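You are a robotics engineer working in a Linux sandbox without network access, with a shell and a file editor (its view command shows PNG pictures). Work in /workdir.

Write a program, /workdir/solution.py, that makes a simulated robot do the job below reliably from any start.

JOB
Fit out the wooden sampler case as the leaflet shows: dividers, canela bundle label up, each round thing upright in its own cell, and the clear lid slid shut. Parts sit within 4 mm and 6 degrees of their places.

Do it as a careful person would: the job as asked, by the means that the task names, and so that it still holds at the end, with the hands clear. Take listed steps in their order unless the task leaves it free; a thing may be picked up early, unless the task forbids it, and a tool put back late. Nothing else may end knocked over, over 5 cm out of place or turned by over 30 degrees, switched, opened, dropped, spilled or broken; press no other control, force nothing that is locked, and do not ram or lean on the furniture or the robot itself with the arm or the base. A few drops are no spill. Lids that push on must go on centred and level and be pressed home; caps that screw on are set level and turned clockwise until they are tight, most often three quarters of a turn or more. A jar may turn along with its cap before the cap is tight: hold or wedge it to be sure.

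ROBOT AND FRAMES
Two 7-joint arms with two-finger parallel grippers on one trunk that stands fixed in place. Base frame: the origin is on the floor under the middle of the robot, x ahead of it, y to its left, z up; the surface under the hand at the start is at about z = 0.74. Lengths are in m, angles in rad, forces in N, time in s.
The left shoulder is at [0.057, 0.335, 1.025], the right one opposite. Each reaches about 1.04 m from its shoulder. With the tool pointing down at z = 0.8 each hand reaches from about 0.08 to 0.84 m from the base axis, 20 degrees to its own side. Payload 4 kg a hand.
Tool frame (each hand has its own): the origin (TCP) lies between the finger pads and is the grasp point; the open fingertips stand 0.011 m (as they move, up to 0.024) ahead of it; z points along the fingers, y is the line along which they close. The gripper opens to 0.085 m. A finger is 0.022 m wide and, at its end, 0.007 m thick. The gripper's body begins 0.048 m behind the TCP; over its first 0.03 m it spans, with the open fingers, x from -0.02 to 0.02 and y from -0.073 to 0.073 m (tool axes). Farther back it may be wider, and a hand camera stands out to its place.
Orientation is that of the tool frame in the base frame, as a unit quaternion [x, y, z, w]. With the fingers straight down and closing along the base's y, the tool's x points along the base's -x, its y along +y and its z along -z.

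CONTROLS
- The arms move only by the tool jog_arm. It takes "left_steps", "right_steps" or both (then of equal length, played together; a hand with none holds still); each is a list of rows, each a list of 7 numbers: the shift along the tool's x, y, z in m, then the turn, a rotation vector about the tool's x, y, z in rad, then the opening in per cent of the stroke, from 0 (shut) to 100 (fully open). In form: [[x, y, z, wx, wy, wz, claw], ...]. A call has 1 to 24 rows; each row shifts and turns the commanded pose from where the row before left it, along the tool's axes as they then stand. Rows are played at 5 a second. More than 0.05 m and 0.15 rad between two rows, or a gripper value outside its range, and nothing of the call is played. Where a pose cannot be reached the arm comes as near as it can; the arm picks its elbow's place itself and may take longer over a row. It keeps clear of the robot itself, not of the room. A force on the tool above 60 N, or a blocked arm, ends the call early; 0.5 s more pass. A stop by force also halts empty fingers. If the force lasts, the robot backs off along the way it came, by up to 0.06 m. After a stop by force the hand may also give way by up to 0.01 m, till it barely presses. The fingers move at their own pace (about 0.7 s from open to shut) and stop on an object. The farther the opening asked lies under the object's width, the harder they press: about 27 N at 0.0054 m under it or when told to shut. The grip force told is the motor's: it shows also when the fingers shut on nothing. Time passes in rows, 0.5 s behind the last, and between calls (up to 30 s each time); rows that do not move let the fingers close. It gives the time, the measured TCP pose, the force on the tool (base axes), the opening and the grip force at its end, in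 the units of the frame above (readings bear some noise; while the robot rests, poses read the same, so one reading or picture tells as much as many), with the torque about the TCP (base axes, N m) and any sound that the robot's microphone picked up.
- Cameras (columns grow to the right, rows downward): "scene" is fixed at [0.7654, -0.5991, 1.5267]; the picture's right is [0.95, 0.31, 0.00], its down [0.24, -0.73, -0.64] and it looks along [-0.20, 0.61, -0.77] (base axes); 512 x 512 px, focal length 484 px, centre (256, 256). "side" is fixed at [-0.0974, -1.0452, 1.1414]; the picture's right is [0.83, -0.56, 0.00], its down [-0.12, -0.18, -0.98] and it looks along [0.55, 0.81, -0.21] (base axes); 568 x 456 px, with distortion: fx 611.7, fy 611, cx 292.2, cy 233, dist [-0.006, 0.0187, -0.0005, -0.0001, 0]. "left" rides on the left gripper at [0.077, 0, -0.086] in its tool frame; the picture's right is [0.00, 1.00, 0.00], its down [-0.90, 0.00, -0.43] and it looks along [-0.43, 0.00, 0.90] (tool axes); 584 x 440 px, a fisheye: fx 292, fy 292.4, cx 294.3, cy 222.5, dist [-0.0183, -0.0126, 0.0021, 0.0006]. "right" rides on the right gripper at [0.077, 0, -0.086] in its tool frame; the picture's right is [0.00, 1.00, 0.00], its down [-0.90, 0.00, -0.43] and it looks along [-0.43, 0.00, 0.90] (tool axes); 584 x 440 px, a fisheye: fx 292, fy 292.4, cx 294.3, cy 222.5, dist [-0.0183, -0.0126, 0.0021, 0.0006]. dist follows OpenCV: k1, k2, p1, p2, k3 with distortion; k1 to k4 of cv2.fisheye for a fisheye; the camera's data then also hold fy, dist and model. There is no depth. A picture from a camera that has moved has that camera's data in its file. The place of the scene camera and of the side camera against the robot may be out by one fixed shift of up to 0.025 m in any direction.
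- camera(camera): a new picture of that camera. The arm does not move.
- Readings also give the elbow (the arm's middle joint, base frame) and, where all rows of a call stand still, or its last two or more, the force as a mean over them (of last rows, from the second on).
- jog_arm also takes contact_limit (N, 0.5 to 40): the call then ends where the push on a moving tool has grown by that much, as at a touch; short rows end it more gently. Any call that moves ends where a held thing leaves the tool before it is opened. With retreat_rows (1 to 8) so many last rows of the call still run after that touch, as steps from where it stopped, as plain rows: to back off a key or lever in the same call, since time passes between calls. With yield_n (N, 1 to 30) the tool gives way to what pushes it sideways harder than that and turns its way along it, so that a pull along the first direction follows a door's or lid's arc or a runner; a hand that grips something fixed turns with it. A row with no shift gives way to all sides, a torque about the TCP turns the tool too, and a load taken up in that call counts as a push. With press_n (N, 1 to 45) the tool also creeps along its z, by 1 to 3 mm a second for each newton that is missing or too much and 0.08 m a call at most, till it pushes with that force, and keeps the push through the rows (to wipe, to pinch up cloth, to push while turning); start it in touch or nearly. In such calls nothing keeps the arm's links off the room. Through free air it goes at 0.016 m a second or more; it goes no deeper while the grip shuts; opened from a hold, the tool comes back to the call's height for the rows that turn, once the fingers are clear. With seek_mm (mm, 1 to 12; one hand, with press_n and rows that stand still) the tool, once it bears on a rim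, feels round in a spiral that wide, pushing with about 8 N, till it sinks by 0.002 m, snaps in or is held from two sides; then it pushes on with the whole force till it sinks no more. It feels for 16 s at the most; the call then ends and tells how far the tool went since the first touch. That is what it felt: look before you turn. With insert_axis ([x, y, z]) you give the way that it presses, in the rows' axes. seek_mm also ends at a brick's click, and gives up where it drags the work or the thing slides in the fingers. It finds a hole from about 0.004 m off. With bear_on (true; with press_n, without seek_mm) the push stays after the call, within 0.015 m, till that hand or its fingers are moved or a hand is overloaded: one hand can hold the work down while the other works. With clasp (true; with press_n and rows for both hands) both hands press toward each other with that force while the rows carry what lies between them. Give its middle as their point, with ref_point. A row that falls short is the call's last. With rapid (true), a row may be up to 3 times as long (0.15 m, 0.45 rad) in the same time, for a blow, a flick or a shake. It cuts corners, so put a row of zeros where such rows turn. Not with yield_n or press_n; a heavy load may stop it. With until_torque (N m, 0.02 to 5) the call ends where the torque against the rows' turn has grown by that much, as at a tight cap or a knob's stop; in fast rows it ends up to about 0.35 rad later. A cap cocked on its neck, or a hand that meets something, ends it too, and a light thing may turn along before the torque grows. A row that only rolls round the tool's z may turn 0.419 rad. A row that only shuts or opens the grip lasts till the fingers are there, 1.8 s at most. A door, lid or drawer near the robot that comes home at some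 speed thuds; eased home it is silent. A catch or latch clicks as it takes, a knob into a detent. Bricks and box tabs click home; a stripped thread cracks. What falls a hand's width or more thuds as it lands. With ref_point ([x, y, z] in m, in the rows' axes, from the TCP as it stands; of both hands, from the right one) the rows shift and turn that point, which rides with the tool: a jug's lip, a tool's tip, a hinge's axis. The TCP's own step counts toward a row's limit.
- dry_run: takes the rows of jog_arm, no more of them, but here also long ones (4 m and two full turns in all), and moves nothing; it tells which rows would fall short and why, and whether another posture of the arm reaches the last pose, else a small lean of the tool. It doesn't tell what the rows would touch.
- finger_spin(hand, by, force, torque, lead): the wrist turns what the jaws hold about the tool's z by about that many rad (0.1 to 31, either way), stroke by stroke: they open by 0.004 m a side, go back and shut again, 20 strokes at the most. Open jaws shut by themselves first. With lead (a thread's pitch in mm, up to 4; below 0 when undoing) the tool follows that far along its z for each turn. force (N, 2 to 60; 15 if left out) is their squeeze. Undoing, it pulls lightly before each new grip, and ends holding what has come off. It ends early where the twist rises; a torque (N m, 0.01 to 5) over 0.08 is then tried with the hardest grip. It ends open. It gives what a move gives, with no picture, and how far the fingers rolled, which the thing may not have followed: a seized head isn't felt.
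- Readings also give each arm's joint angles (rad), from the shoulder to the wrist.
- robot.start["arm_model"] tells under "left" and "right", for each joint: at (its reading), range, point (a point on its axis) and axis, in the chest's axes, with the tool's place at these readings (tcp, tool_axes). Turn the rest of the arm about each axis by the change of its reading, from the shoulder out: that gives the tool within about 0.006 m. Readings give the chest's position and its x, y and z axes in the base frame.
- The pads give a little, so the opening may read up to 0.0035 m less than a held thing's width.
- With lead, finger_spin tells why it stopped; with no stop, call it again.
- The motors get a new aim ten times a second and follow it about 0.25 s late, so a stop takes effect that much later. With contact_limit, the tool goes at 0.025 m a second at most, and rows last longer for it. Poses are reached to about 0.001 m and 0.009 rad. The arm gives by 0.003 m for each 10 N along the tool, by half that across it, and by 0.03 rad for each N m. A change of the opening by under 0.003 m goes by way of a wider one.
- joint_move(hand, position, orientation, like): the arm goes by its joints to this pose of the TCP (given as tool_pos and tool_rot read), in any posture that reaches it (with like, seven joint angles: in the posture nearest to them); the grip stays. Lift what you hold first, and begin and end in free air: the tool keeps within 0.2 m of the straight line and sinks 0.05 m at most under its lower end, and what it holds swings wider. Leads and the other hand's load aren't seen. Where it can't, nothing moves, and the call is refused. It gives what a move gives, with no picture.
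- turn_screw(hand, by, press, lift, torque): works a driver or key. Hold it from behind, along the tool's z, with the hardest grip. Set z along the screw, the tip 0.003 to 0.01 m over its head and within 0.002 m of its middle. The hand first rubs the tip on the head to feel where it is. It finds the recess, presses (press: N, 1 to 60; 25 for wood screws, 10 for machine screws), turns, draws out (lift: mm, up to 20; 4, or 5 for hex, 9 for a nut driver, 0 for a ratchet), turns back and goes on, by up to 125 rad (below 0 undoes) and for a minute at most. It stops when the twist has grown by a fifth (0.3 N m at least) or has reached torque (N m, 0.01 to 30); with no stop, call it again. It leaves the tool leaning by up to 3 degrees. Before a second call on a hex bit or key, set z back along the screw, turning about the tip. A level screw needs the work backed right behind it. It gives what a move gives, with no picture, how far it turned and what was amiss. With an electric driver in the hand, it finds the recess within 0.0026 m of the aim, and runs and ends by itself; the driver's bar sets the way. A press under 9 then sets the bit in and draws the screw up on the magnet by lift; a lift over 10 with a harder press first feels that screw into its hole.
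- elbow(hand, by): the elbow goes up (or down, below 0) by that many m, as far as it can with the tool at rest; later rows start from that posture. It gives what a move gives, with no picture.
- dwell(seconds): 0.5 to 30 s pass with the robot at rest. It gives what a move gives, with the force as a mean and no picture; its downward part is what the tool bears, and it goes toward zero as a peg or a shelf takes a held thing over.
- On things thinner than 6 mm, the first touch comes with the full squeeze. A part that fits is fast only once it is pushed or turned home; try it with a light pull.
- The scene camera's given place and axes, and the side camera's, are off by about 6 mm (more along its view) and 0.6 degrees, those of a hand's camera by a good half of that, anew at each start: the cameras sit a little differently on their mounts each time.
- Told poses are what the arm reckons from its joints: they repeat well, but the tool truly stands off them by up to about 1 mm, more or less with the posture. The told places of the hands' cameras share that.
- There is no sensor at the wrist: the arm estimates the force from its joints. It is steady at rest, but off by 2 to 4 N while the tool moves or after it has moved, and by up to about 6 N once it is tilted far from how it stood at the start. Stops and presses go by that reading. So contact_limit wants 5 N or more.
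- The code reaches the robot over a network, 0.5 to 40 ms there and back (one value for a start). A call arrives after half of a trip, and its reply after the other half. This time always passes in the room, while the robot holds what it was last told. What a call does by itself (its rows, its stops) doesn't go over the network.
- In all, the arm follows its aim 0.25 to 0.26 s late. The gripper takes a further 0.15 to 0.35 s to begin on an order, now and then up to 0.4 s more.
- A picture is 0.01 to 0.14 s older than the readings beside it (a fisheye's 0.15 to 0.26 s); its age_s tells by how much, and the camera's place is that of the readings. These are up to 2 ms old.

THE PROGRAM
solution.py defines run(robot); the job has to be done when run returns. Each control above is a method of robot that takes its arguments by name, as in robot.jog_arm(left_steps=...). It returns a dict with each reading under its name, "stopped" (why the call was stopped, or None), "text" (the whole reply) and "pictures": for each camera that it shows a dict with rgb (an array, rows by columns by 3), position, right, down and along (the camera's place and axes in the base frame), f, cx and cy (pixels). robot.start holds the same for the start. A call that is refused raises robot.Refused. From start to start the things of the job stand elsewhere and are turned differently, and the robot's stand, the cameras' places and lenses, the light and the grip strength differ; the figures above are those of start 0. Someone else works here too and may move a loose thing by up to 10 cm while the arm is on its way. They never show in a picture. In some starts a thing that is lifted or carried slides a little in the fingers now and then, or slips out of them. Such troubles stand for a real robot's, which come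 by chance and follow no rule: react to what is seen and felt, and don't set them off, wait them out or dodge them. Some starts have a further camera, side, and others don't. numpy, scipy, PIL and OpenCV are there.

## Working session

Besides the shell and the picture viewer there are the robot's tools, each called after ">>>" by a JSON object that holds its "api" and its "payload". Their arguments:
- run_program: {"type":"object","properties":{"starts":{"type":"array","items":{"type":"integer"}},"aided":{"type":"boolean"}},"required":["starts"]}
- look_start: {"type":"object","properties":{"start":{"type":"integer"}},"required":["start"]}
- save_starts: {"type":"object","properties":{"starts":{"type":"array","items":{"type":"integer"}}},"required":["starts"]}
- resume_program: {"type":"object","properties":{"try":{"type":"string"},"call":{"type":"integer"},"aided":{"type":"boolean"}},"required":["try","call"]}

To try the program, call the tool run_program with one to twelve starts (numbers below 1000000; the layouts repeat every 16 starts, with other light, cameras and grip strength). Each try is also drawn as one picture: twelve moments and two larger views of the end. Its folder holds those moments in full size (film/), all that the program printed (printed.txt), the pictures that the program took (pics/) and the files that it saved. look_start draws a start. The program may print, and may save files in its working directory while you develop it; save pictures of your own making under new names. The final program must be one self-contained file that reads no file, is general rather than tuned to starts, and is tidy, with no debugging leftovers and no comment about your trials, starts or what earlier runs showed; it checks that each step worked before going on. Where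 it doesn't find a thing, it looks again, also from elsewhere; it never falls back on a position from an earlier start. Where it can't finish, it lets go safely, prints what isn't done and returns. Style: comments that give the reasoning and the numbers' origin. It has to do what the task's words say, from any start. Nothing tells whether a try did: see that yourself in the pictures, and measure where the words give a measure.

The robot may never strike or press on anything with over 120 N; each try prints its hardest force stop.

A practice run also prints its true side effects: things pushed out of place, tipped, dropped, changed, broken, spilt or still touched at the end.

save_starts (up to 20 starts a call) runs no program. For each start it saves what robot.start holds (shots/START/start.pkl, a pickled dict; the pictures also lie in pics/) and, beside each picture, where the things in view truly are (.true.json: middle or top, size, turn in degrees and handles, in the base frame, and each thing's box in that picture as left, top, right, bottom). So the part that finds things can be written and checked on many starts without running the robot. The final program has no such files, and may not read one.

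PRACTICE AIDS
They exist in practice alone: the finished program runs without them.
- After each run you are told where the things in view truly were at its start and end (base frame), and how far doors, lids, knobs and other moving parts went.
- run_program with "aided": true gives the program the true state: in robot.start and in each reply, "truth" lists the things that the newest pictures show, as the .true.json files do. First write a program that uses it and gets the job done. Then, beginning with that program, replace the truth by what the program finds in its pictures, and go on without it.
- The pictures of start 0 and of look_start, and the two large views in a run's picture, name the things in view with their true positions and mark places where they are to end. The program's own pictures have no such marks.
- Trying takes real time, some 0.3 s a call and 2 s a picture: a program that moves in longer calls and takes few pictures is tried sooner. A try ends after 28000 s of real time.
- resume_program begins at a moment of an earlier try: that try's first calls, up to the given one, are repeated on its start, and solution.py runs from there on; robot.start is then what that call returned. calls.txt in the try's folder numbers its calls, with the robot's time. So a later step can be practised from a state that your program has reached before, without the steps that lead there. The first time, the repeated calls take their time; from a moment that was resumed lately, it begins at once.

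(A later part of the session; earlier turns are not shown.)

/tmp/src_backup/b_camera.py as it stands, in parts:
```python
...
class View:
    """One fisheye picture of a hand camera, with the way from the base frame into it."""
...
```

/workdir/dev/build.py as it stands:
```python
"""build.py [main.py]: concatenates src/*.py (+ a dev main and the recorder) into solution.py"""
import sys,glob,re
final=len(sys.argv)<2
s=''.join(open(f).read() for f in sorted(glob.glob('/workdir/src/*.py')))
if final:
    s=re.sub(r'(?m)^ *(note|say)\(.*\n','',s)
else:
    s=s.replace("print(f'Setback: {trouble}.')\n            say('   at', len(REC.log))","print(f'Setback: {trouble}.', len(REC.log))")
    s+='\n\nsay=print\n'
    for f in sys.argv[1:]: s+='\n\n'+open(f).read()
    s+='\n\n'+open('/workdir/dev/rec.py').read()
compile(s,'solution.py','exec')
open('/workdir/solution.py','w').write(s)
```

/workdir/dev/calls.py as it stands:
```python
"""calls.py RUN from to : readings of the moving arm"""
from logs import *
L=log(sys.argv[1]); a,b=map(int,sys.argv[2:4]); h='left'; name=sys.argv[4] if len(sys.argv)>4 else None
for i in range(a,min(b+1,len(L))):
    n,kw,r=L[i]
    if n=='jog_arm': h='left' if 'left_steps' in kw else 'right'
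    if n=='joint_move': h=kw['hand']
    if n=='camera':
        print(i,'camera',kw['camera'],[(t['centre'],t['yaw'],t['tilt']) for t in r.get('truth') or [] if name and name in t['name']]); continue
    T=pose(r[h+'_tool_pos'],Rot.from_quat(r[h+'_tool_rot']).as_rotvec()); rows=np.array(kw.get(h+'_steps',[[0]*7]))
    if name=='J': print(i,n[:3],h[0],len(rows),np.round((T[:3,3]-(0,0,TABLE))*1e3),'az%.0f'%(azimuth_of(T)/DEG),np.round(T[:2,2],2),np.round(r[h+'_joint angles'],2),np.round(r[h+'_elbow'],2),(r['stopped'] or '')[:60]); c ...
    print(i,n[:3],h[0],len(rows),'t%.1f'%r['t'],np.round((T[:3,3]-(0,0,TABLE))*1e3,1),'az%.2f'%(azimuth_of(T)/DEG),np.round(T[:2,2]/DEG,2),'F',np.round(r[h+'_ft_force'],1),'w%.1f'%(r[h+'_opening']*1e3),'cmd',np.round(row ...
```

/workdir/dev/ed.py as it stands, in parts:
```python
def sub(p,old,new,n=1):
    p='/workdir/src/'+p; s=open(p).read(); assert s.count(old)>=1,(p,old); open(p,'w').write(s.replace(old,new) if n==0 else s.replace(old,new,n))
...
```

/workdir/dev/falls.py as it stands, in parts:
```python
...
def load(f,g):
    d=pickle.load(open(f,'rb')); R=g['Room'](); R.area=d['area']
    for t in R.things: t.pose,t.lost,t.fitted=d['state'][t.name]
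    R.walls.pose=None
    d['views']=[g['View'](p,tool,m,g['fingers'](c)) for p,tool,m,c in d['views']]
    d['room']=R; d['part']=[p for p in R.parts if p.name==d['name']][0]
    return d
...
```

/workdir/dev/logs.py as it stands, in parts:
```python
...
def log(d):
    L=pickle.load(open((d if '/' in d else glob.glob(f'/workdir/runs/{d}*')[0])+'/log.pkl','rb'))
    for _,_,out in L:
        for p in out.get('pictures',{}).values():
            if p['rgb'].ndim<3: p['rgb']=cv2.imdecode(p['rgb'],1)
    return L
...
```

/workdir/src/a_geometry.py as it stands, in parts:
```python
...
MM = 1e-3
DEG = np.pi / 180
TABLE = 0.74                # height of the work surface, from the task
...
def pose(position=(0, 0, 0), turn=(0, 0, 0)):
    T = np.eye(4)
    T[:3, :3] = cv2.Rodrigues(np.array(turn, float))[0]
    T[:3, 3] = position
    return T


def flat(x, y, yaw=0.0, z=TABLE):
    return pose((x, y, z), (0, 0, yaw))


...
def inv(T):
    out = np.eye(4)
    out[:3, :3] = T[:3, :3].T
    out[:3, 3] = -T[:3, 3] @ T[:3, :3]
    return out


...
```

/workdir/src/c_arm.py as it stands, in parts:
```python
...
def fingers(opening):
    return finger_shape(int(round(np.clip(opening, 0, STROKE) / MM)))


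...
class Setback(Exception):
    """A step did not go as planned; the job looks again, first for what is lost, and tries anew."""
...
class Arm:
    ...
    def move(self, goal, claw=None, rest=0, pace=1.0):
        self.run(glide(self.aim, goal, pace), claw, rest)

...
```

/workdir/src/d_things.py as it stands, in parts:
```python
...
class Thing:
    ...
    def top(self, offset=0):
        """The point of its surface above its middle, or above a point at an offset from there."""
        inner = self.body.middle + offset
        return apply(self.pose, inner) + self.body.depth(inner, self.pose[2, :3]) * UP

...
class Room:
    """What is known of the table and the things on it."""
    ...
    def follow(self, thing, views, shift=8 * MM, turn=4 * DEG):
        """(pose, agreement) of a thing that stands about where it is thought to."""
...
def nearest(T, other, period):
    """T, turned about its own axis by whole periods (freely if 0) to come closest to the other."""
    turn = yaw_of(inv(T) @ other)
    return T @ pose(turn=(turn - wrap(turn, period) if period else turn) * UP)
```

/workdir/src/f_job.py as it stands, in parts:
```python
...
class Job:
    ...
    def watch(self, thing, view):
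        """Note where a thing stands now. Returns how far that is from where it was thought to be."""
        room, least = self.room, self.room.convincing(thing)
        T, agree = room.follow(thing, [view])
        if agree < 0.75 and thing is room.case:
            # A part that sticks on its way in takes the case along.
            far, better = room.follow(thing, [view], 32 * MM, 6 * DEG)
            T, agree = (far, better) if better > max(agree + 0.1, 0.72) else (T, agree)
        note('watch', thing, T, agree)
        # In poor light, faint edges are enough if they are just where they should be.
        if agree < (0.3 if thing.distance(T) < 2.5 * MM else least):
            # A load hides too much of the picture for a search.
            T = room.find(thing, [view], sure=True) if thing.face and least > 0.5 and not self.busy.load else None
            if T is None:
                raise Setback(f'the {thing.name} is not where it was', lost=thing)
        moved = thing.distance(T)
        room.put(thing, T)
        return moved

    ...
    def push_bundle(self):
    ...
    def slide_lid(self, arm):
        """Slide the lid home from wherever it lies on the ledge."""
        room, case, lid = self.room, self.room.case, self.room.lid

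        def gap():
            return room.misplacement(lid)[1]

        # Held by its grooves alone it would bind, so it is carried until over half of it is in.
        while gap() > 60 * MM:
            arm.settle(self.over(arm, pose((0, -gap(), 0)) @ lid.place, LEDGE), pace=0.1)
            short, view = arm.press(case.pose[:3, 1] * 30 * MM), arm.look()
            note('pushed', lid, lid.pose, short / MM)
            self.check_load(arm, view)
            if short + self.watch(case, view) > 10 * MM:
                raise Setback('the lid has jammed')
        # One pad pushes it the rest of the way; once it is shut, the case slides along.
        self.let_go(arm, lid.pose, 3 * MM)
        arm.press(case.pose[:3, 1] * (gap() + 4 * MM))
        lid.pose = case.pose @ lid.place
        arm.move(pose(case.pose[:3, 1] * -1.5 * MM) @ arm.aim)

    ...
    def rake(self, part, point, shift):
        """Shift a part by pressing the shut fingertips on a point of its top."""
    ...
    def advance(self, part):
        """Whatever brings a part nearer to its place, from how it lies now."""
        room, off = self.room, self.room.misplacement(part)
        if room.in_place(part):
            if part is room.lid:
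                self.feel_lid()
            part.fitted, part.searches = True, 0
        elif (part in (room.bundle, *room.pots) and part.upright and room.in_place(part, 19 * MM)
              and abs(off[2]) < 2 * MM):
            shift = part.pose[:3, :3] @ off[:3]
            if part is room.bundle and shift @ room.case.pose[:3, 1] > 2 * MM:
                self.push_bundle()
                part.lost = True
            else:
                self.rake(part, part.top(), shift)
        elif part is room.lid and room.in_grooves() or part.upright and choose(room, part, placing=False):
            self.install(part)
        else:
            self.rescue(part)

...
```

```bash
cd /workdir/dev; cat > t_jam2.py <<'EOF'
from logs import *
D=pickle.load(open('/tmp/jam.pkl','rb'))
room=Room(); room.arms=[]; room.holder.pose=flat(0,0)
def setup(C):
    room.case.pose=C
    for p in room.parts: p.pose=C@p.place
rows=[]
for name,j,pic,tool,mount,op,C in D:
    v=View(pic,tool,mount,fingers(op+MM)); line='%s %d'%(name,j)
    for back in ((22,30) if j==0 else (0,) if j>1 else (0,22)):
        setup(C@pose((0,-back*MM,0)))
        T,a=room.follow(room.case,[v]); F,b=room.follow(room.case,[v],32*MM,6*DEG)
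        e=lambda T:(inv(C)@T)[1,3]*1e3
        line+=' | b%2d near %.2f %5.1f far %.2f %5.1f'%(back,a,e(T),b,e(F))
    rows.append((j,line))
for j,l in sorted(rows,key=lambda r:r[0]): 
    if j<2 or abs(float(l.split()[-1]))>3: print(l)
EOF
time python3 t_jam2.py
```

```text
026_start128 0 | b22 near 0.28 -20.2 far 0.48  15.4 | b30 near 0.28 -20.2 far 0.79   7.6
026_start129 0 | b22 near 0.33 -18.9 far 0.74  -0.7 | b30 near 0.33 -25.0 far 0.81  -0.7
026_start131 0 | b22 near 0.26 -23.0 far 0.63  10.1 | b30 near 0.28 -36.0 far 0.65   8.2
026_start132 0 | b22 near 0.53  -8.9 far 0.82  -1.0 | b30 near 0.37 -36.8 far 0.90  -1.1
027_start130 0 | b22 near 0.32 -26.8 far 0.78  -0.9 | b30 near 0.37 -37.1 far 0.85  -0.9
027_start133 0 | b22 near 0.35 -18.9 far 0.77  -0.5 | b30 near 0.37 -37.3 far 0.83  -0.6
027_start137 0 | b22 near 0.25 -18.4 far 0.61   8.9 | b30 near 0.28 -37.8 far 0.68  10.9
028_start135 0 | b22 near 0.41  -8.1 far 0.62   8.9 | b30 near 0.30 -37.6 far 0.66   9.3
028_start136 0 | b22 near 0.29  -8.2 far 0.47  24.8 | b30 near 0.21 -14.2 far 0.51   1.3
028_start139 0 | b22 near 0.35 -17.6 far 0.77   0.2 | b30 near 0.37 -35.5 far 0.81   0.1
028_start140 0 | b22 near 0.30 -17.7 far 0.73   0.2 | b30 near 0.31 -36.7 far 0.70   8.3
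029_start138 0 | b22 near 0.49  -8.4 far 0.37   8.2 | b30 near 0.27 -27.9 far 0.61  -0.4
029_start141 0 | b22 near 0.27 -23.9 far 0.62  10.6 | b30 near 0.30 -39.3 far 0.66  10.6
029_start142 0 | b22 near 0.52  -8.8 far 0.76  -0.9 | b30 near 0.36 -17.8 far 0.83  -1.0
029_start143 0 | b22 near 0.42  -9.8 far 0.77  -1.1 | b30 near 0.31 -35.0 far 0.85  -1.1
030_start134 0 | b22 near 0.36 -26.5 far 0.78   0.0 | b30 near 0.38 -37.7 far 0.85   0.0
030_start144 0 | b22 near 0.31 -18.8 far 0.75   0.3 | b30 near 0.28 -42.9 far 0.69   8.1
030_start145 0 | b22 near 0.38 -27.3 far 0.75  -0.5 | b30 near 0.38 -27.3 far 0.83  -0.5
030_start146 0 | b22 near 0.35 -16.7 far 0.80   0.1 | b30 near 0.36 -34.4 far 0.85   0.1
030_start147 0 | b22 near 0.45  -8.5 far 0.60   7.7 | b30 near 0.34 -35.0 far 0.62   7.7
033_start220 0 | b22 near 0.36 -16.9 far 0.80  -0.1 | b30 near 0.38 -34.8 far 0.87  -0.1
033_start223 0 | b22 near 0.34 -18.2 far 0.82   0.4 | b30 near 0.38 -34.4 far 0.87   0.3
034_start220 0 | b22 near 0.36 -16.9 far 0.79  -0.6 | b30 near 0.35 -34.6 far 0.85  -0.6
034_start223 0 | b22 near 0.51  -8.9 far 0.81  -0.6 | b30 near 0.37 -35.8 far 0.86  -0.7
034_start236 0 | b22 near 0.32 -16.8 far 0.58  11.7 | b30 near 0.32 -35.2 far 0.61   8.3
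034_start239 0 | b22 near 0.32 -17.8 far 0.74   0.4 | b30 near 0.32 -36.4 far 0.60   8.5
035_start242 0 | b22 near 0.49  -8.6 far 0.85  -0.8 | b30 near 0.38 -37.8 far 0.86  -0.7
035_start249 0 | b22 near 0.32 -20.4 far 0.72   7.7 | b30 near 0.35 -38.5 far 0.76   7.7
035_start252 0 | b22 near 0.41  -8.1 far 0.63   8.8 | b30 near 0.23 -21.9 far 0.66   8.9
035_start254 0 | b22 near 0.39 -17.2 far 0.80  -0.0 | b30 near 0.42 -34.9 far 0.85  -0.1
037_start318 0 | b22 near 0.49  -8.6 far 0.70  -0.9 | b30 near 0.33 -39.6 far 0.78  -0.9
026_start128 1 | b 0 near 0.60  -0.2 far 0.69  42.2 | b22 near 0.32 -24.4 far 0.71  -0.2
026_start129 1 | b 0 near 0.67  -0.5 far 0.73  42.0 | b22 near 0.34 -30.2 far 0.75  -0.5
026_start131 1 | b 0 near 0.63  -0.3 far 0.68  40.2 | b22 near 0.29 -29.5 far 0.70  -0.4
026_start132 1 | b 0 near 0.79  -0.7 far 0.80  40.0 | b22 near 0.54  -8.4 far 0.86  -0.7
027_start130 1 | b 0 near 0.69  -0.6 far 0.64  40.4 | b22 near 0.35 -15.6 far 0.77  -0.6
027_start133 1 | b 0 near 0.72  -0.4 far 0.71  42.0 | b22 near 0.35 -16.5 far 0.73  -0.5
027_start137 1 | b 0 near 0.63   0.2 far 0.72  47.4 | b22 near 0.31 -30.6 far 0.71   0.2
028_start135 1 | b 0 near 0.63   1.3 far 0.63  44.6 | b22 near 0.33 -29.4 far 0.72   1.2
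028_start136 1 | b 0 near 0.33   0.1 far 0.51  37.4 | b22 near 0.41 -10.6 far 0.40   4.1
028_start139 1 | b 0 near 0.64   0.7 far 0.67  39.4 | b22 near 0.48  -8.0 far 0.72   0.7
028_start140 1 | b 0 near 0.63  -0.1 far 0.74  41.6 | b22 near 0.35 -30.7 far 0.74  -0.2
029_start138 1 | b 0 near 0.60  -1.1 far 0.65  43.6 | b22 near 0.11 -22.6 far 0.70  -1.1
029_start141 1 | b 0 near 0.61  -0.8 far 0.71  43.9 | b22 near 0.29 -33.3 far 0.71  -0.9
029_start142 1 | b 0 near 0.68  -0.3 far 0.67  40.3 | b22 near 0.37 -30.6 far 0.75  -0.4
029_start143 1 | b 0 near 0.73  -0.8 far 0.54  37.9 | b22 near 0.35 -27.1 far 0.80  -0.9
030_start134 1 | b 0 near 0.72  -0.2 far 0.65  38.2 | b22 near 0.35 -30.9 far 0.80  -0.2
030_start144 1 | b 0 near 0.66   1.5 far 0.50  20.4 | b22 near 0.35 -13.5 far 0.78   1.5
030_start145 1 | b 0 near 0.68  -0.1 far 0.73  37.8 | b22 near 0.48  -8.9 far 0.77  -0.1
030_start146 1 | b 0 near 0.73   0.1 far 0.53  39.1 | b22 near 0.51  -9.0 far 0.81  -0.0
030_start147 1 | b 0 near 0.71  -0.6 far 0.52  38.9 | b22 near 0.38 -29.2 far 0.75  -0.7
033_start220 1 | b 0 near 0.68  -0.6 far 0.65  39.5 | b22 near 0.42 -14.7 far 0.78  -0.7
033_start223 1 | b 0 near 0.70  -0.5 far 0.56  39.4 | b22 near 0.40 -14.9 far 0.78  -0.5
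034_start220 1 | b 0 near 0.69  -0.6 far 0.64  38.0 | b22 near 0.51  -9.2 far 0.80  -0.6
034_start223 1 | b 0 near 0.70  -0.4 far 0.55  40.9 | b22 near 0.55  -8.3 far 0.79  -0.5
034_start236 1 | b 0 near 0.62  -0.3 far 0.63  40.2 | b22 near 0.46  -8.4 far 0.71  -0.3
034_start239 1 | b 0 near 0.66   0.7 far 0.67  42.6 | b22 near 0.37 -15.2 far 0.76   0.7
035_start242 1 | b 0 near 0.67  -0.5 far 0.62  41.5 | b22 near 0.35 -15.4 far 0.76  -0.5
035_start249 1 | b 0 near 0.83  -0.5 far 0.72  40.9 | b22 near 0.36 -16.4 far 0.84  -0.6
035_start252 1 | b 0 near 0.56  -0.0 far 0.69  41.9 | b22 near 0.43  -7.7 far 0.69  -0.1
035_start254 1 | b 0 near 0.75  -0.5 far 0.67  37.6 | b22 near 0.52  -9.2 far 0.83  -0.5
037_start318 1 | b 0 near 0.62  -0.7 far 0.78  43.5 | b22 near 0.32 -30.4 far 0.70  -0.8
027_start137 2 | b 0 near 0.69   0.3 far 0.55  38.2
028_start135 2 | b 0 near 0.66   1.4 far 0.58  39.3
028_start136 2 | b 0 near 0.31   4.5 far 0.37  36.7
029_start138 2 | b 0 near 0.66  -0.8 far 0.56  37.8
029_start141 2 | b 0 near 0.64  -0.9 far 0.61  38.7
029_start143 2 | b 0 near 0.76  -1.4 far 0.64  39.5
035_start252 2 | b 0 near 0.59  -0.6 far 0.57  38.6
028_start136 3 | b 0 near 0.29 -13.4 far 0.25 -16.6
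029_start143 3 | b 0 near 0.76  -1.0 far 0.65  39.8
real	0m31.925s
user	1m1.835s
sys	0m0.268s
```

```bash
cd /workdir/dev; python3 - <<'EOF'
from ed import *
sub('f_job.py','''            # A part that sticks on its way in takes the case along.
            far, better = room.follow(thing, [view], 32 * MM, 6 * DEG)
            T, agree = (far, better) if better > max(agree + 0.1, 0.72) else (T, agree)
''','''            # A part that sticks on its way in takes the case along, by one push of 30 mm at most.
            # Seen at a slant, the front wall's top and the divider behind it pass for a wall 40 mm farther on.
            far, better = room.follow(thing, [view], 32 * MM, 6 * DEG)
            if better > max(agree + 0.1, 0.72) and np.linalg.norm((far - thing.pose)[:3, 3]) < 33 * MM:
                T, agree = far, better
''')
sub('f_job.py','''        room, case, lid = self.room, self.room.case, self.room.lid

        def gap():''','''        room, case, lid, start = self.room, self.room.case, self.room.lid, arm.aim

        def gap():''')
sub('f_job.py','''            if short + self.watch(case, view) > 10 * MM:
                raise Setback('the lid has jammed')''','''            if short + self.watch(case, view) > 10 * MM:
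                # Back by the way it came: lifted while in the grooves, the lid would take the case along.
                arm.move(start, pace=0.15)
                raise Setback('the lid has jammed')''')
sub('f_job.py','''            if part is room.bundle and shift @ room.case.pose[:3, 1] > 2 * MM:
                self.push_bundle()''','''            # Once the plain divider is in, no finger fits in front of the bundle.
            if part is room.bundle and shift @ room.case.pose[:3, 1] > 2 * MM and not room.dividers[0].fitted:
                self.push_bundle()''')
EOF
cat > jam.py <<'EOF'
# development only: displaces the bundle once the pots are in, and spoils the first slide of the lid
_review=Job.review; _slide=Job.slide_lid; DONE=set()
def review(s):
    if 'b' not in DONE:
        DONE.add('b'); b=s.room.bundle
        s.rake(b,b.top(),-6*MM*s.room.case.pose[:3,1]); b.lost=False; b.pose=nearest(s.room.case.pose@b.place,b.pose,np.pi)
    _review(s)
Job.review=review
def slide_lid(s,arm):
    if 'l' not in DONE:
        DONE.add('l'); mode=int(abs(s.robot.start['left_tool_pos'][0])*1e4)%2
        print('mode',mode)
        if mode:   # nose too high: it meets the lips
            over=s.over; s.over=lambda a,spot,foot: over(a,spot,foot+5*MM)
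            try: return _slide(s,arm)
            finally: s.over=over
        else:      # false alarm at the second push
            press=arm.press; n=[0]
            def p(*a,**k):
                n[0]+=1; return press(*a,**k)+0.02*(n[0]==2)
            arm.press=p
            try: return _slide(s,arm)
            finally: arm.press=press
    _slide(s,arm)
Job.slide_lid=slide_lid
EOF
python3 build.py notes.py jam.py
```

```text
(no output)
```

>>> {"api": "run_program", "payload": {"starts": [318,316,140,141], "aided": true}}

```text
start 318: the program ran to its end; ended at 600 s after 343 calls; force stops 0; side effects: none; picture: runs/038_start318/film.png
truly, at the start (base frame, m): wooden sampler case middle [0.564, 0.063, 0.768], turned -179.0 degrees; plain long divider middle [0.631, 0.255, 0.76], turned -111.0 degrees; slotted long divider middle [0.597, 0.268, 0.76], turned -111.0 degrees; short divider middle [0.564, 0.281, 0.76], turned -111.0 degrees; short divider middle [0.53, 0.293, 0.76], turned -111.0 degrees; copal resin tin middle [0.454, 0.208, 0.756], turned -129.0 degrees; mirra resin tin middle [0.415, 0.078, 0.756], turned 79.0 degrees; rosa resin tin middle [0.426, 0.296, 0.756], turned -50.0 degrees; champa cone tub middle [0.336, 0.357, 0.758], turned -167.0 degrees; clay cone burner middle [0.355, 0.12, 0.755], turned -179.0 degrees; pino cone tub middle [0.494, -0.079, 0.758], turned -130.0 degrees; canela bar bundle middle [0.585, -0.232, 0.757], turned 173.0 degrees; clear sliding lid middle [0.405, -0.236, 0.749], turned 179.0 degrees; divider holder middle [0.58, 0.274, 0.748], turned -111.0 degrees; leaflet middle [0.784, 0.013, 0.873], turned -90.0 degrees
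truly, at the end (base frame, m): wooden sampler case middle [0.561, 0.065, 0.768], turned -178.0 degrees; plain long divider middle [0.562, 0.028, 0.758], turned -178.0 degrees; slotted long divider middle [0.56, 0.085, 0.758], turned -178.0 degrees; short divider middle [0.592, 0.086, 0.758], turned 91.0 degrees; short divider middle [0.529, 0.084, 0.758], turned 92.0 degrees; copal resin tin middle [0.623, 0.058, 0.762], turned -102.0 degrees; mirra resin tin middle [0.56, 0.056, 0.762], turned 45.0 degrees; rosa resin tin middle [0.497, 0.054, 0.762], turned -81.0 degrees; champa cone tub middle [0.623, 0.114, 0.764], turned 63.0 degrees; clay cone burner middle [0.559, 0.113, 0.761], turned 153.0 degrees; pino cone tub middle [0.496, 0.111, 0.764], turned -60.0 degrees; canela bar bundle middle [0.562, 0.008, 0.763], turned 92.0 degrees; clear sliding lid middle [0.56, 0.069, 0.795], turned -178.0 degrees; rosa bar bundle middle [0.413, -0.737, 0.753], turned -90.0 degrees; divider holder middle [0.58, 0.274, 0.748], turned -111.0 degrees; pino bar bundle middle [0.413, -0.803, 0.753], turned -90.0 degrees
case [[0.68, 0.98], [0.81, 0.98]]
Setback: the canela bundle is not in its place. 257
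mode 0
Setback: the lid has jammed. 297
The case is fitted out and shut.
calls 344 t 599.9

start 316: the program ran to its end; ended at 875 s after 483 calls; force stops 0; side effects: none; picture: runs/038_start316/film.png
truly, at the start (base frame, m): wooden sampler case middle [0.613, -0.013, 0.768], turned 93.0 degrees; plain long divider middle [0.643, 0.303, 0.76], turned -89.0 degrees; slotted long divider middle [0.607, 0.303, 0.76], turned -89.0 degrees; short divider middle [0.571, 0.302, 0.76], turned -89.0 degrees; short divider middle [0.535, 0.302, 0.76], turned -89.0 degrees; copal resin tin middle [0.435, 0.315, 0.756], turned -47.0 degrees; mirra resin tin middle [0.523, 0.405, 0.756], turned 116.0 degrees; rosa resin tin middle [0.423, -0.007, 0.756], turned -33.0 degrees; champa cone tub middle [0.606, 0.158, 0.758], turned -71.0 degrees; clay cone burner middle [0.499, 0.188, 0.755], turned 15.0 degrees; pino cone tub middle [0.357, 0.107, 0.758], turned -45.0 degrees; canela bar bundle middle [0.654, -0.304, 0.757], turned -17.0 degrees; clear sliding lid middle [0.481, -0.32, 0.749], turned -70.0 degrees; divider holder middle [0.589, 0.303, 0.748], turned -89.0 degrees; leaflet middle [0.834, 0.013, 0.873], turned -90.0 degrees
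truly, at the end (base frame, m): wooden sampler case middle [0.554, 0.03, 0.768], turned 32.0 degrees; plain long divider middle [0.535, 0.061, 0.758], turned -148.0 degrees; slotted long divider middle [0.565, 0.013, 0.758], turned -148.0 degrees; short divider middle [0.538, -0.004, 0.758], turned -57.0 degrees; short divider middle [0.591, 0.03, 0.758], turned -57.0 degrees; copal resin tin middle [0.496, 0.004, 0.762], turned -36.0 degrees; mirra resin tin middle [0.55, 0.038, 0.762], turned 36.0 degrees; rosa resin tin middle [0.603, 0.071, 0.762], turned 25.0 degrees; champa cone tub middle [0.526, -0.043, 0.764], turned -167.0 degrees; clay cone burner middle [0.581, -0.011, 0.761], turned -26.0 degrees; pino cone tub middle [0.632, 0.025, 0.764], turned -81.0 degrees; canela bar bundle middle [0.523, 0.078, 0.763], turned -59.0 degrees; clear sliding lid middle [0.557, 0.027, 0.795], turned 32.0 degrees; rosa bar bundle middle [0.463, -0.737, 0.753], turned -90.0 degrees; divider holder middle [0.589, 0.303, 0.748], turned -89.0 degrees; pino bar bundle middle [0.463, -0.803, 0.753], turned -90.0 degrees
case [[0.97, 0.75], [0.98, 0.72]]
lid inf site [ 0.55  0.04 32.82]
Setback: the canela bundle is not in its place. 325
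mode 0
Setback: the lid has jammed. 364
Setback: the lid has slipped out. 384
  393 located  lid           err[  0.4   3.0  13.8] yaw   -0 tilt 25/37
  pinch right w15 lean 0 spare 8 [ 0.02  0.   -1.  ] [-25.   0.  10.]
  439 located  lid           err[  0.1   1.1   0.3] yaw   -0 tilt 0/0
The case is fitted out and shut.
calls 484 t 874.9

start 140: the program ran to its end; ended at 744 s after 428 calls; force stops 0; side effects: none; picture: runs/038_start140/film.png
truly, at the start (base frame, m): wooden sampler case middle [0.613, -0.014, 0.768], turned 93.0 degrees; plain long divider middle [0.643, 0.303, 0.76], turned -89.0 degrees; slotted long divider middle [0.607, 0.302, 0.76], turned -89.0 degrees; short divider middle [0.571, 0.302, 0.76], turned -89.0 degrees; short divider middle [0.535, 0.302, 0.76], turned -89.0 degrees; copal resin tin middle [0.435, 0.315, 0.756], turned -47.0 degrees; mirra resin tin middle [0.523, 0.405, 0.756], turned 116.0 degrees; rosa resin tin middle [0.423, -0.008, 0.756], turned -33.0 degrees; champa cone tub middle [0.606, 0.158, 0.758], turned -71.0 degrees; clay cone burner middle [0.499, 0.188, 0.755], turned 15.0 degrees; pino cone tub middle [0.357, 0.107, 0.758], turned -45.0 degrees; canela bar bundle middle [0.653, -0.304, 0.757], turned -17.0 degrees; clear sliding lid middle [0.481, -0.32, 0.749], turned -70.0 degrees; divider holder middle [0.589, 0.302, 0.748], turned -89.0 degrees; leaflet middle [0.834, 0.013, 0.873], turned -90.0 degrees
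truly, at the end (base frame, m): wooden sampler case middle [0.552, 0.03, 0.768], turned 32.0 degrees; plain long divider middle [0.533, 0.062, 0.758], turned -148.0 degrees; slotted long divider middle [0.563, 0.013, 0.758], turned -148.0 degrees; short divider middle [0.536, -0.004, 0.758], turned -58.0 degrees; short divider middle [0.59, 0.03, 0.758], turned -58.0 degrees; copal resin tin middle [0.495, 0.003, 0.762], turned -37.0 degrees; mirra resin tin middle [0.547, 0.037, 0.762], turned 13.0 degrees; rosa resin tin middle [0.601, 0.071, 0.762], turned 24.0 degrees; champa cone tub middle [0.525, -0.043, 0.764], turned -168.0 degrees; clay cone burner middle [0.577, -0.01, 0.761], turned -21.0 degrees; pino cone tub middle [0.63, 0.024, 0.764], turned -81.0 degrees; canela bar bundle middle [0.522, 0.079, 0.763], turned -57.0 degrees; clear sliding lid middle [0.554, 0.027, 0.795], turned 32.0 degrees; rosa bar bundle middle [0.463, -0.737, 0.753], turned -90.0 degrees; divider holder middle [0.589, 0.302, 0.748], turned -90.0 degrees; pino bar bundle middle [0.463, -0.803, 0.753], turned -90.0 degrees
case [[0.98, 0.77], [0.98, 0.74]]
lid inf site [ 0.55  0.03 32.99]
Setback: the canela bundle is not in its place. 334
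mode 0
Setback: the lid has jammed. 376
The case is fitted out and shut.
calls 429 t 744.1

start 141: the program ran to its end; ended at 674 s after 379 calls; force stops 0; side effects: none; picture: runs/038_start141/film.png
truly, at the start (base frame, m): wooden sampler case middle [0.651, 0.054, 0.768], turned -89.0 degrees; plain long divider middle [0.803, 0.288, 0.76], turned -112.0 degrees; slotted long divider middle [0.77, 0.302, 0.76], turned -112.0 degrees; short divider middle [0.736, 0.315, 0.76], turned -112.0 degrees; short divider middle [0.703, 0.329, 0.76], turned -112.0 degrees; copal resin tin middle [0.499, 0.481, 0.756], turned 139.0 degrees; mirra resin tin middle [0.575, 0.234, 0.756], turned 140.0 degrees; rosa resin tin middle [0.434, -0.007, 0.756], turned 87.0 degrees; champa cone tub middle [0.431, 0.115, 0.758], turned -20.0 degrees; clay cone burner middle [0.569, 0.365, 0.755], turned -4.0 degrees; pino cone tub middle [0.468, 0.052, 0.758], turned 83.0 degrees; canela bar bundle middle [0.675, -0.317, 0.757], turned 10.0 degrees; clear sliding lid middle [0.48, -0.174, 0.749], turned -7.0 degrees
truly, at the end (base frame, m): wooden sampler case middle [0.608, 0.022, 0.768], turned -90.0 degrees; plain long divider middle [0.645, 0.022, 0.758], turned 90.0 degrees; slotted long divider middle [0.589, 0.021, 0.758], turned 90.0 degrees; short divider middle [0.589, 0.053, 0.758], turned 179.0 degrees; short divider middle [0.589, -0.01, 0.758], turned -180.0 degrees; copal resin tin middle [0.617, 0.084, 0.762], turned 83.0 degrees; mirra resin tin middle [0.617, 0.021, 0.762], turned 123.0 degrees; rosa resin tin middle [0.617, -0.041, 0.762], turned 111.0 degrees; champa cone tub middle [0.561, 0.083, 0.764], turned -29.0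 degrees; clay cone burner middle [0.559, 0.021, 0.761], turned -37.0 degrees; pino cone tub middle [0.561, -0.042, 0.764], turned -60.0 degrees; canela bar bundle middle [0.667, 0.021, 0.763], turned 180.0 degrees; clear sliding lid middle [0.604, 0.022, 0.795], turned -90.0 degrees; rosa bar bundle middle [0.513, -0.687, 0.753], turned -90.0 degrees; pino bar bundle middle [0.513, -0.753, 0.753], turned -90.0 degrees; copal bar bundle middle [0.513, -0.819, 0.753], turned -90.0 degrees
case [[0.75, 1.0], [0.77, 0.97]]
canela bundle 9.8 site [  0.59   0.03 -89.07]
Setback: the left arm fell short. 283
Setback: the canela bundle is not in its place. 287
mode 1
Setback: the lid has jammed. 329
The case is fitted out and shut.
calls 380 t 674.0
```

```bash
cd /workdir/dev; python3 calls.py 038_start141 278 290 J | cut -c1-200; cat ../runs/036_start316/printed.txt; cat ../runs/036_start314/printed.txt; sed -n 1,85p ../src/e_plan.py; sed -n 114,200p ../src/e_plan.py
```

```text
278 jog l 3 [649.  23.  95.] az-0 [-0. -0.] [ 0.35  1.07 -0.37  0.82  0.34  1.3  -0.63] [0.41 0.21 1.23] 
279 jog l 20 [649.  23.  64.] az-0 [-0. -0.] [ 0.35  1.11 -0.36  0.85  0.34  1.23 -0.64] [0.41 0.21 1.21] stopped in row 18 (left hand): the force on the tool changed
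280 jog l 11 [645.  22.  64.] az0 [ 0.01 -0.01] [ 0.35  1.09 -0.36  0.89  0.34  1.19 -0.65] [0.41 0.21 1.22] 
281 jog l 6 [642.  23.  82.] az0 [ 0.01 -0.  ] [ 0.35  1.06 -0.36  0.88  0.33  1.23 -0.65] [0.41 0.21 1.23] 
282 jog l 7 [564.  22. 134.] az0 [ 0.01 -0.  ] [ 0.37  0.84 -0.37  1.19  0.3   1.15 -0.74] [0.35 0.22 1.31] 
283 jog l 8 [575.  62. 142.] az-30 [-0. -0.] [ 0.23  0.84 -0.52  1.22  0.41  1.18 -0.23] [0.36 0.26 1.31] 
284 camera left []
285 jog l 5 [582.  62. 107.] az-30 [-0. -0.] [ 0.23  0.89 -0.49  1.23  0.42  1.12 -0.23] [0.38 0.26 1.29] 
286 camera left []
287 jog l 9 [644.  22.  94.] az0 [-0.  0.] [ 0.36  1.06 -0.35  0.83  0.32  1.29 -0.63] [0.41 0.21 1.23] 
288 jog l 19 [644.  21.  64.] az0 [-0.  0.] [ 0.36  1.1  -0.34  0.86  0.32  1.23 -0.64] [0.41 0.2  1.22] stopped in row 18 (left hand): the force on the tool changed
289 jog l 10 [650.  21.  64.] az-0 [-0. -0.] [ 0.36  1.11 -0.34  0.84  0.32  1.24 -0.62] [0.41 0.2  1.21] 
290 jog l 6 [650.  23.  83.] az0 [-0. -0.] [ 0.36  1.09 -0.34  0.82  0.31  1.28 -0.62] [0.41 0.2  1.22] 
Setback: the clay burner has slipped out.
Setback: no hand can reach the lid.
The case is fitted out and shut.
Setback: the copal tin is not in its place.
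The case is fitted out and shut.


# ---------------------------------------------------------------- choosing hand and grip

TILTS = np.array([0, 10, -10, 20, -20]) * DEG
SPARE = 16 * MM             # how much wider than a part the fingers come down over it


class Way:
    """One way to carry a part: the arm, the tool in the part's frame, the part's turn at the pick,
    the hand's lean there, and where the part is let go in the case's frame."""

    def __init__(self, cost, arm, grip, turn, lean, spot):
        self.cost, self.arm, self.grip, self.turn, self.lean, self.spot = cost, arm, grip, turn, lean, spot

    def pick(self, part):
        return leaning(part.pose @ self.turn @ self.grip, self.lean, part.hold.width)


def leaning(T, lean, opening):
    """The tool, leant sideways about its fingertips."""
    tips = pose((0, 0, fingertip(opening)))
    return T @ tips @ pose(turn=(lean, 0, 0)) @ inv(tips)


def off_table(T, opening):
    return min(apply(T, WRIST.skin)[:, 2].min() - 10 * MM, apply(T, fingers(opening).skin)[:, 2].min()) > TABLE


def burden(arm, T, opening, *skip):
    """What it costs to come down to a pose: the arm's strain and the lack of room for the hand."""
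    strain = max(arm.strain(T), arm.strain(lifted(T, 0.06)))
    if (strain == np.inf or np.linalg.norm((T - arm.other.berth)[:2, 3]) < 0.27 or not off_table(T, opening)
            or arm.room.clearance(apply(T, WRIST.skin), *skip) < 10 * MM):
        return np.inf
    gap = arm.room.clearance(apply(T, fingers(opening).skin), *skip)
    return strain + 3 * MM / gap if gap > 0.3 * MM else np.inf


def best_pick(arm, part, grip):
    """(cost, turn, lean) of the easiest way to take a part with this grip."""
    # A light part rights itself between the pads, so a hand at its limit may lean a little.
    for leans in ([0], [-3 * DEG, 3 * DEG], [-6 * DEG, 6 * DEG]):
        options = [(burden(arm, leaning(part.pose @ turn @ grip, lean, part.hold.width), part.hold.width + SPARE, part)
                    + 20 * abs(lean), turn, lean) for turn in part.turns()[::1 if part.period else 2] for lean in leans]
        best = min(options, key=lambda option: option[0])
        if best[0] < np.inf:
            break
    return best


def best_spot(arm, part, grip):
    """(cost, pose in the case's frame) of the easiest way to set a part in with this grip."""
    case, opening = arm.room.case.pose, part.hold.width + 2 * MM
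    options = []
    # In a corner cell the outer finger needs the pot a little toward the middle of the case.
    inward = -unit(np.sign(part.place[:3, 3] - (0, 8.5 * MM, 0)) * (1, 1, 0))
    for shift, turn in itertools.product([0] if part.period else [0, 1 * MM, 2 * MM], part.turns()):
        spot = pose(shift * inward) @ part.hold.release @ part.place @ turn
        cost = burden(arm, case @ spot @ grip, opening, part) + shift / MM
        if part is arm.room.lid:
            spot = pose((0, -LID_TRAVEL, 0)) @ spot
            cost = max(cost, burden(arm, case @ spot @ grip, opening, part))
            if arm.room.clearance(apply(case @ spot, part.shape.skin), arm.room.case, *arm.room.parts) < 5 * MM:
                cost = np.inf
        options.append((cost, spot))
    return min(options, key=lambda option: option[0])


def choose(room, part, placing=True):
    """The easiest way to take a part and, if `placing`, to bring it to its place; or None."""
    best = None
    for tilt, arm in itertools.product(TILTS, room.arms):
        if best and best.cost < 6 * abs(tilt):
            break
        for grip in part.grips(tilt):
            pick, turn, lean = best_pick(arm, part, grip)
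            if pick < np.inf:
                place, spot = best_spot(arm, part, grip) if placing else (0, None)
                cost = pick + place + 6 * abs(tilt)
                if cost < (best.cost if best else np.inf):
                    best = Way(cost, arm, grip, turn, lean, spot)
    return best


# ---------------------------------------------------------------- moving the case

COMFORT = 7.5               # a way that costs more than this is worth moving the case for
FOOTPRINT = Shape([box(-102, 102, -84, 84, 0, 56)], step=12)


def between(start, end, count=8):
    """Poses of the case on the way from start to end: first it is shifted, then turned on the spot."""
    turn = wrap(yaw_of(end) - yaw_of(start))
    shifted = [flat(*(start[:2, 3] + u * (end - start)[:2, 3]), yaw_of(start)) for u in np.linspace(0, 1, count)[1:]]
    return shifted + [flat(*end[:2, 3], yaw_of(start) + u * turn) for u in np.linspace(0, 1, 2 * count)[1:]]


def swept(path, points):
    """The least distance between the points and the case as it goes along a path."""
    return FOOTPRINT.distance(np.concatenate([apply(inv(T), points) for T in path])).min()


def in_the_way(room, path):
    """The things that the case would come closer to than 12 mm, unless they are that close already."""
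    things = [t for t in room.things
              if t.pose is not None and t not in (room.case, room.walls, *room.inside(room.case))]
    skins = [apply(t.pose, t.shape.skin[t.shape.skin[:, 2] < RIM]) for t in things]
    return [t for t, skin in zip(things, skins)
            if swept(path, skin) < min(12 * MM, swept([room.case.pose], skin) - 3 * MM)
            or swept(path[-1:], skin) < 8 * MM]


def better_site(room, part, cost):
    """A pose to which the case can be dragged and where the part goes in with more ease, or None."""
    start, poses = room.case.pose, [t.pose for t in room.things]
    picks = [(6 * abs(tilt) + best_pick(arm, part, grip)[0], arm, grip)
             for tilt in TILTS for arm in room.arms for grip in part.grips(tilt)]
    picks = [pick for pick in sorted(picks, key=lambda pick: pick[0])[:5] if pick[0] < cost]
    # Both arms work best about 0.55 m ahead, between the shoulders.
    spots = [start[:2, 3] + (x, y) for x in np.arange(-10, 6) * 0.02 for y in np.arange(-5, 6) * 0.025]
    spots.sort(key=lambda p: 0.4 * np.linalg.norm(p - start[:2, 3]) + max(0.05, np.linalg.norm(p - (0.55, 0.02))))
    best, limit = None, cost - 1.5
    for turn in sorted(np.arange(-150, 181, 30) * DEG, key=abs) if picks else ():
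        # Round things in the way can be set aside; try the best site for each number of them.
        sites = {}
        for site in (flat(*spot, yaw_of(start) + turn) for spot in spots):
            if outside(apply(site, FOOTPRINT.skin), room.area).max() < -5 * MM:
                blocking = in_the_way(room, between(start, site))
                if set(blocking) <= set(room.pots):
                    sites.setdefault(len(blocking), (site, blocking))
                    if not blocking:
                        break
        for site, blocking in sites.values():
            for pot in blocking:
                pot.pose = None
            room.put(room.case, site)
            cost = min(pick + best_spot(arm, part, grip)[0] for pick, arm, grip in picks) + len(blocking) + abs(turn)
            for thing, T in zip(room.things, poses):
                thing.pose = T
            if cost < limit:
                best, limit = site, cost
        if best is not None and limit < picks[0][0] + 6:
            break
    return best


def best_drag(room, end):
    """(arm, tool in the case's frame) for dragging the case to a pose by its rim, or None."""
    case, options = room.case, []
    # Midway along a side wall or the back wall; 12 mm down, the tips stay above all that is inside.
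    holds = [(97.5, 0, 90), (97.5, 0, -90), (-97.5, 0, 90), (-97.5, 0, -90), (0, 79.5, 0), (0, 79.5, 180)]
    for arm, (x, y, azimuth), tilt in itertools.product(room.arms, holds, TILTS[:3]):
        grip = hand_pose((x * MM, y * MM, 44 * MM + 11 * MM * abs(np.sin(tilt))), azimuth * DEG, tilt)
        grip = grip @ pose((0, 0, -fingertip(9 * MM)))
        cost = max(burden(arm, T @ grip, 9 * MM + SPARE, case, *room.inside(case))
                   for T in [case.pose, *between(case.pose, end, 4)])
        options.append((cost + 6 * abs(tilt), arm, grip))
    cost, arm, grip = min(options, key=lambda option: option[0])
    return (arm, grip) if cost < np.inf else None


# ---------------------------------------------------------------- fallen parts
# A part that can't be taken by its usual hold is pinched wherever there is room and stood up on the
# mat. A pot is turned by a quarter at a time by tilting the hand; a long part changes hands for that.

STANDOFF = 0.2              # from here a hand goes straight to a part that the other one holds


def frame(closing, approach, tips, width):
    """The tool pose with these directions whose fingertips meet a thing of this width at a point."""
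    T = np.eye(4)
```

View /workdir/runs/036_start316/film.png

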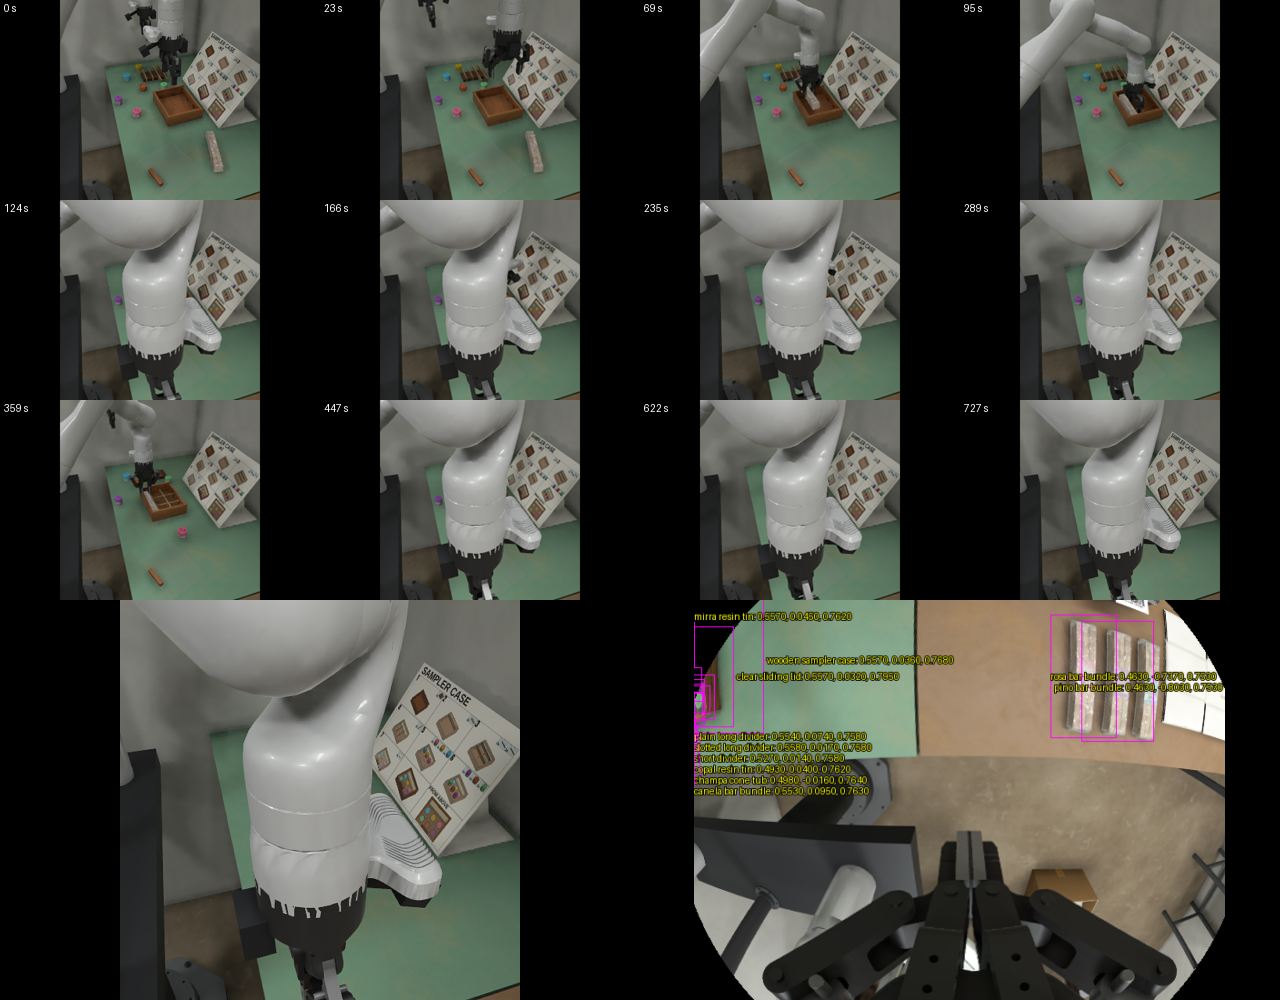

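```bash
cd /workdir/dev; python3 - <<'EOF'
from logs import *
for run,a,b in (('038_start141',277,293),('038_start318',251,256)):
    L=log(run)
    for i in range(a,b):
        n,kw,r=L[i]
        if n!='jog_arm': print(i,n); continue
        h='left' if 'left_steps' in kw else 'right'; rows=np.array(kw[h+'_steps'])
        print(i,len(rows),np.round((np.array(r[h+'_tool_pos'])-(0,0,TABLE))*1e3,1),'cmd',np.round(rows[:,:3].sum(0)*1e3,1),'F',np.round(r[h+'_ft_force'],1),{k:v for k,v in kw.items() if 'steps' not in k},(r['stopped'] or '')[:50], r['text'][:300] if 'press_n' in kw or i==282 else '')
EOF
```

```text
277 1 [648.7  22.6  94.8] cmd [0. 0. 0.] F [ 0.3 -0.6 -1.3] {}  
278 3 [648.7  22.7  94.8] cmd [0. 0. 0.] F [-0.1  0.1 -1.2] {}  
279 20 [649.1  23.   63.8] cmd [-0.  -0.2 36.6] F [-0.8  0.5  0.3] {'contact_limit': 5} stopped in row 18 (left hand): the force on the to 
280 11 [645.4  21.9  63.7] cmd [-7.5  0.   0. ] F [ 3.6 -0.2  6.7] {'press_n': 8}  t: 508.2
left_tool_pos: [0.6454, 0.0219, 0.8037]
left_tool_rot: [1.0, 0.0, 0.006, 0.004]
left_ft_force: [3.6, -0.2, 6.7]
left_moment: [0.08, 0.12, -0.11]
left_opening: 0.0
left_grip_force: 28.0
left_joint angles: [0.351, 1.087, -0.358, 0.894, 0.339, 1.194, -0.648]
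left_elbow: [0.4108, 0.207, 1.223]

281 6 [641.6  22.6  81.5] cmd [ -0.1   0.1 -25.6] F [-0.6  0.6 -2.1] {}  
282 7 [563.9  22.5 133.8] cmd [-77.4   0.3 -52.6] F [ 0.4  0.2 -0.8] {}  t: 512.0
left_tool_pos: [0.5639, 0.0225, 0.8738]
left_tool_rot: [1.0, 0.001, 0.003, 0.002]
left_ft_force: [0.4, 0.2, -0.8]
left_mean force: [0.69, 0.21, -0.7]
left_moment: [-0.06, 0.08, -0.02]
left_opening: 0.0851
left_grip_force: 0.1
left_joint angles: [0.367, 0.841, -0.37, 1.192, 0.3, 1.154, -0.74
283 8 [575.   61.7 142.1] cmd [  2.3 -39.9  -8.3] F [ 0.  -1.1 -0.3] {}  
284 camera
285 5 [581.8  61.6 106.7] cmd [ 6.6 -3.9 35. ] F [-0.7 -0.4 -0.2] {}  
286 camera
287 9 [644.2  21.6  94.1] cmd [70.1 19.2 12.7] F [-0.2 -0.3 -0.3] {}  
288 19 [644.4  21.2  63.9] cmd [ 0.   0.  35.9] F [-0.1  0.6  1.2] {'contact_limit': 5} stopped in row 18 (left hand): the force on the to 
289 10 [649.6  21.4  63.7] cmd [ 6.2 -1.8 -0. ] F [-3.1  0.   7.4] {'press_n': 8}  t: 525.8
left_tool_pos: [0.6496, 0.0214, 0.8037]
left_tool_rot: [1.0, -0.002, -0.001, 0.001]
left_ft_force: [-3.1, 0.0, 7.4]
left_moment: [-0.16, -0.11, -0.14]
left_opening: 0.0
left_grip_force: 28.0
left_joint angles: [0.363, 1.108, -0.339, 0.838, 0.318, 1.236, -0.623]
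left_elbow: [0.4131, 0.2021, 
290 6 [650.4  23.2  83.2] cmd [ -0.1  -0.1 -25.6] F [-0.3  0.  -1.9] {}  
291 9 [581.3  61.4 188. ] cmd [ -74.7  -23.  -104.5] F [-0.7 -1.  -0.7] {}  
292 camera
251 11 [565.    9.4  63.7] cmd [7.5 0.  0. ] F [-1.2 -5.6  8.6] {'press_n': 8}  t: 442.1
left_tool_pos: [0.3995, 0.3803, 1.0504]
left_tool_rot: [1.0, 0.001, -0.001, 0.0]
left_ft_force: [2.4, 0.2, -0.5]
left_moment: [0.25, 0.45, -0.07]
left_opening: 0.0428
left_grip_force: 0.0
left_joint angles: [-0.194, 0.099, -0.047, 1.742, 0.005, 1.302, 0.143]
left_elbow: [0.0989, 0.343, 1.44
252 6 [563.2  12.3  83.8] cmd [  0.    0.  -25.6] F [ 0.9  0.  -0.5] {}  
253 7 [561.8  34.9 136.5] cmd [ 22.4  -1.  -52.7] F [ 0.5 -0.7 -1.9] {}  
254 camera
255 12 [496.6 -34.8 103.2] cmd [-87.  -25.4  33.4] F [ 0.8 -0.5 -2.1] {}  
```

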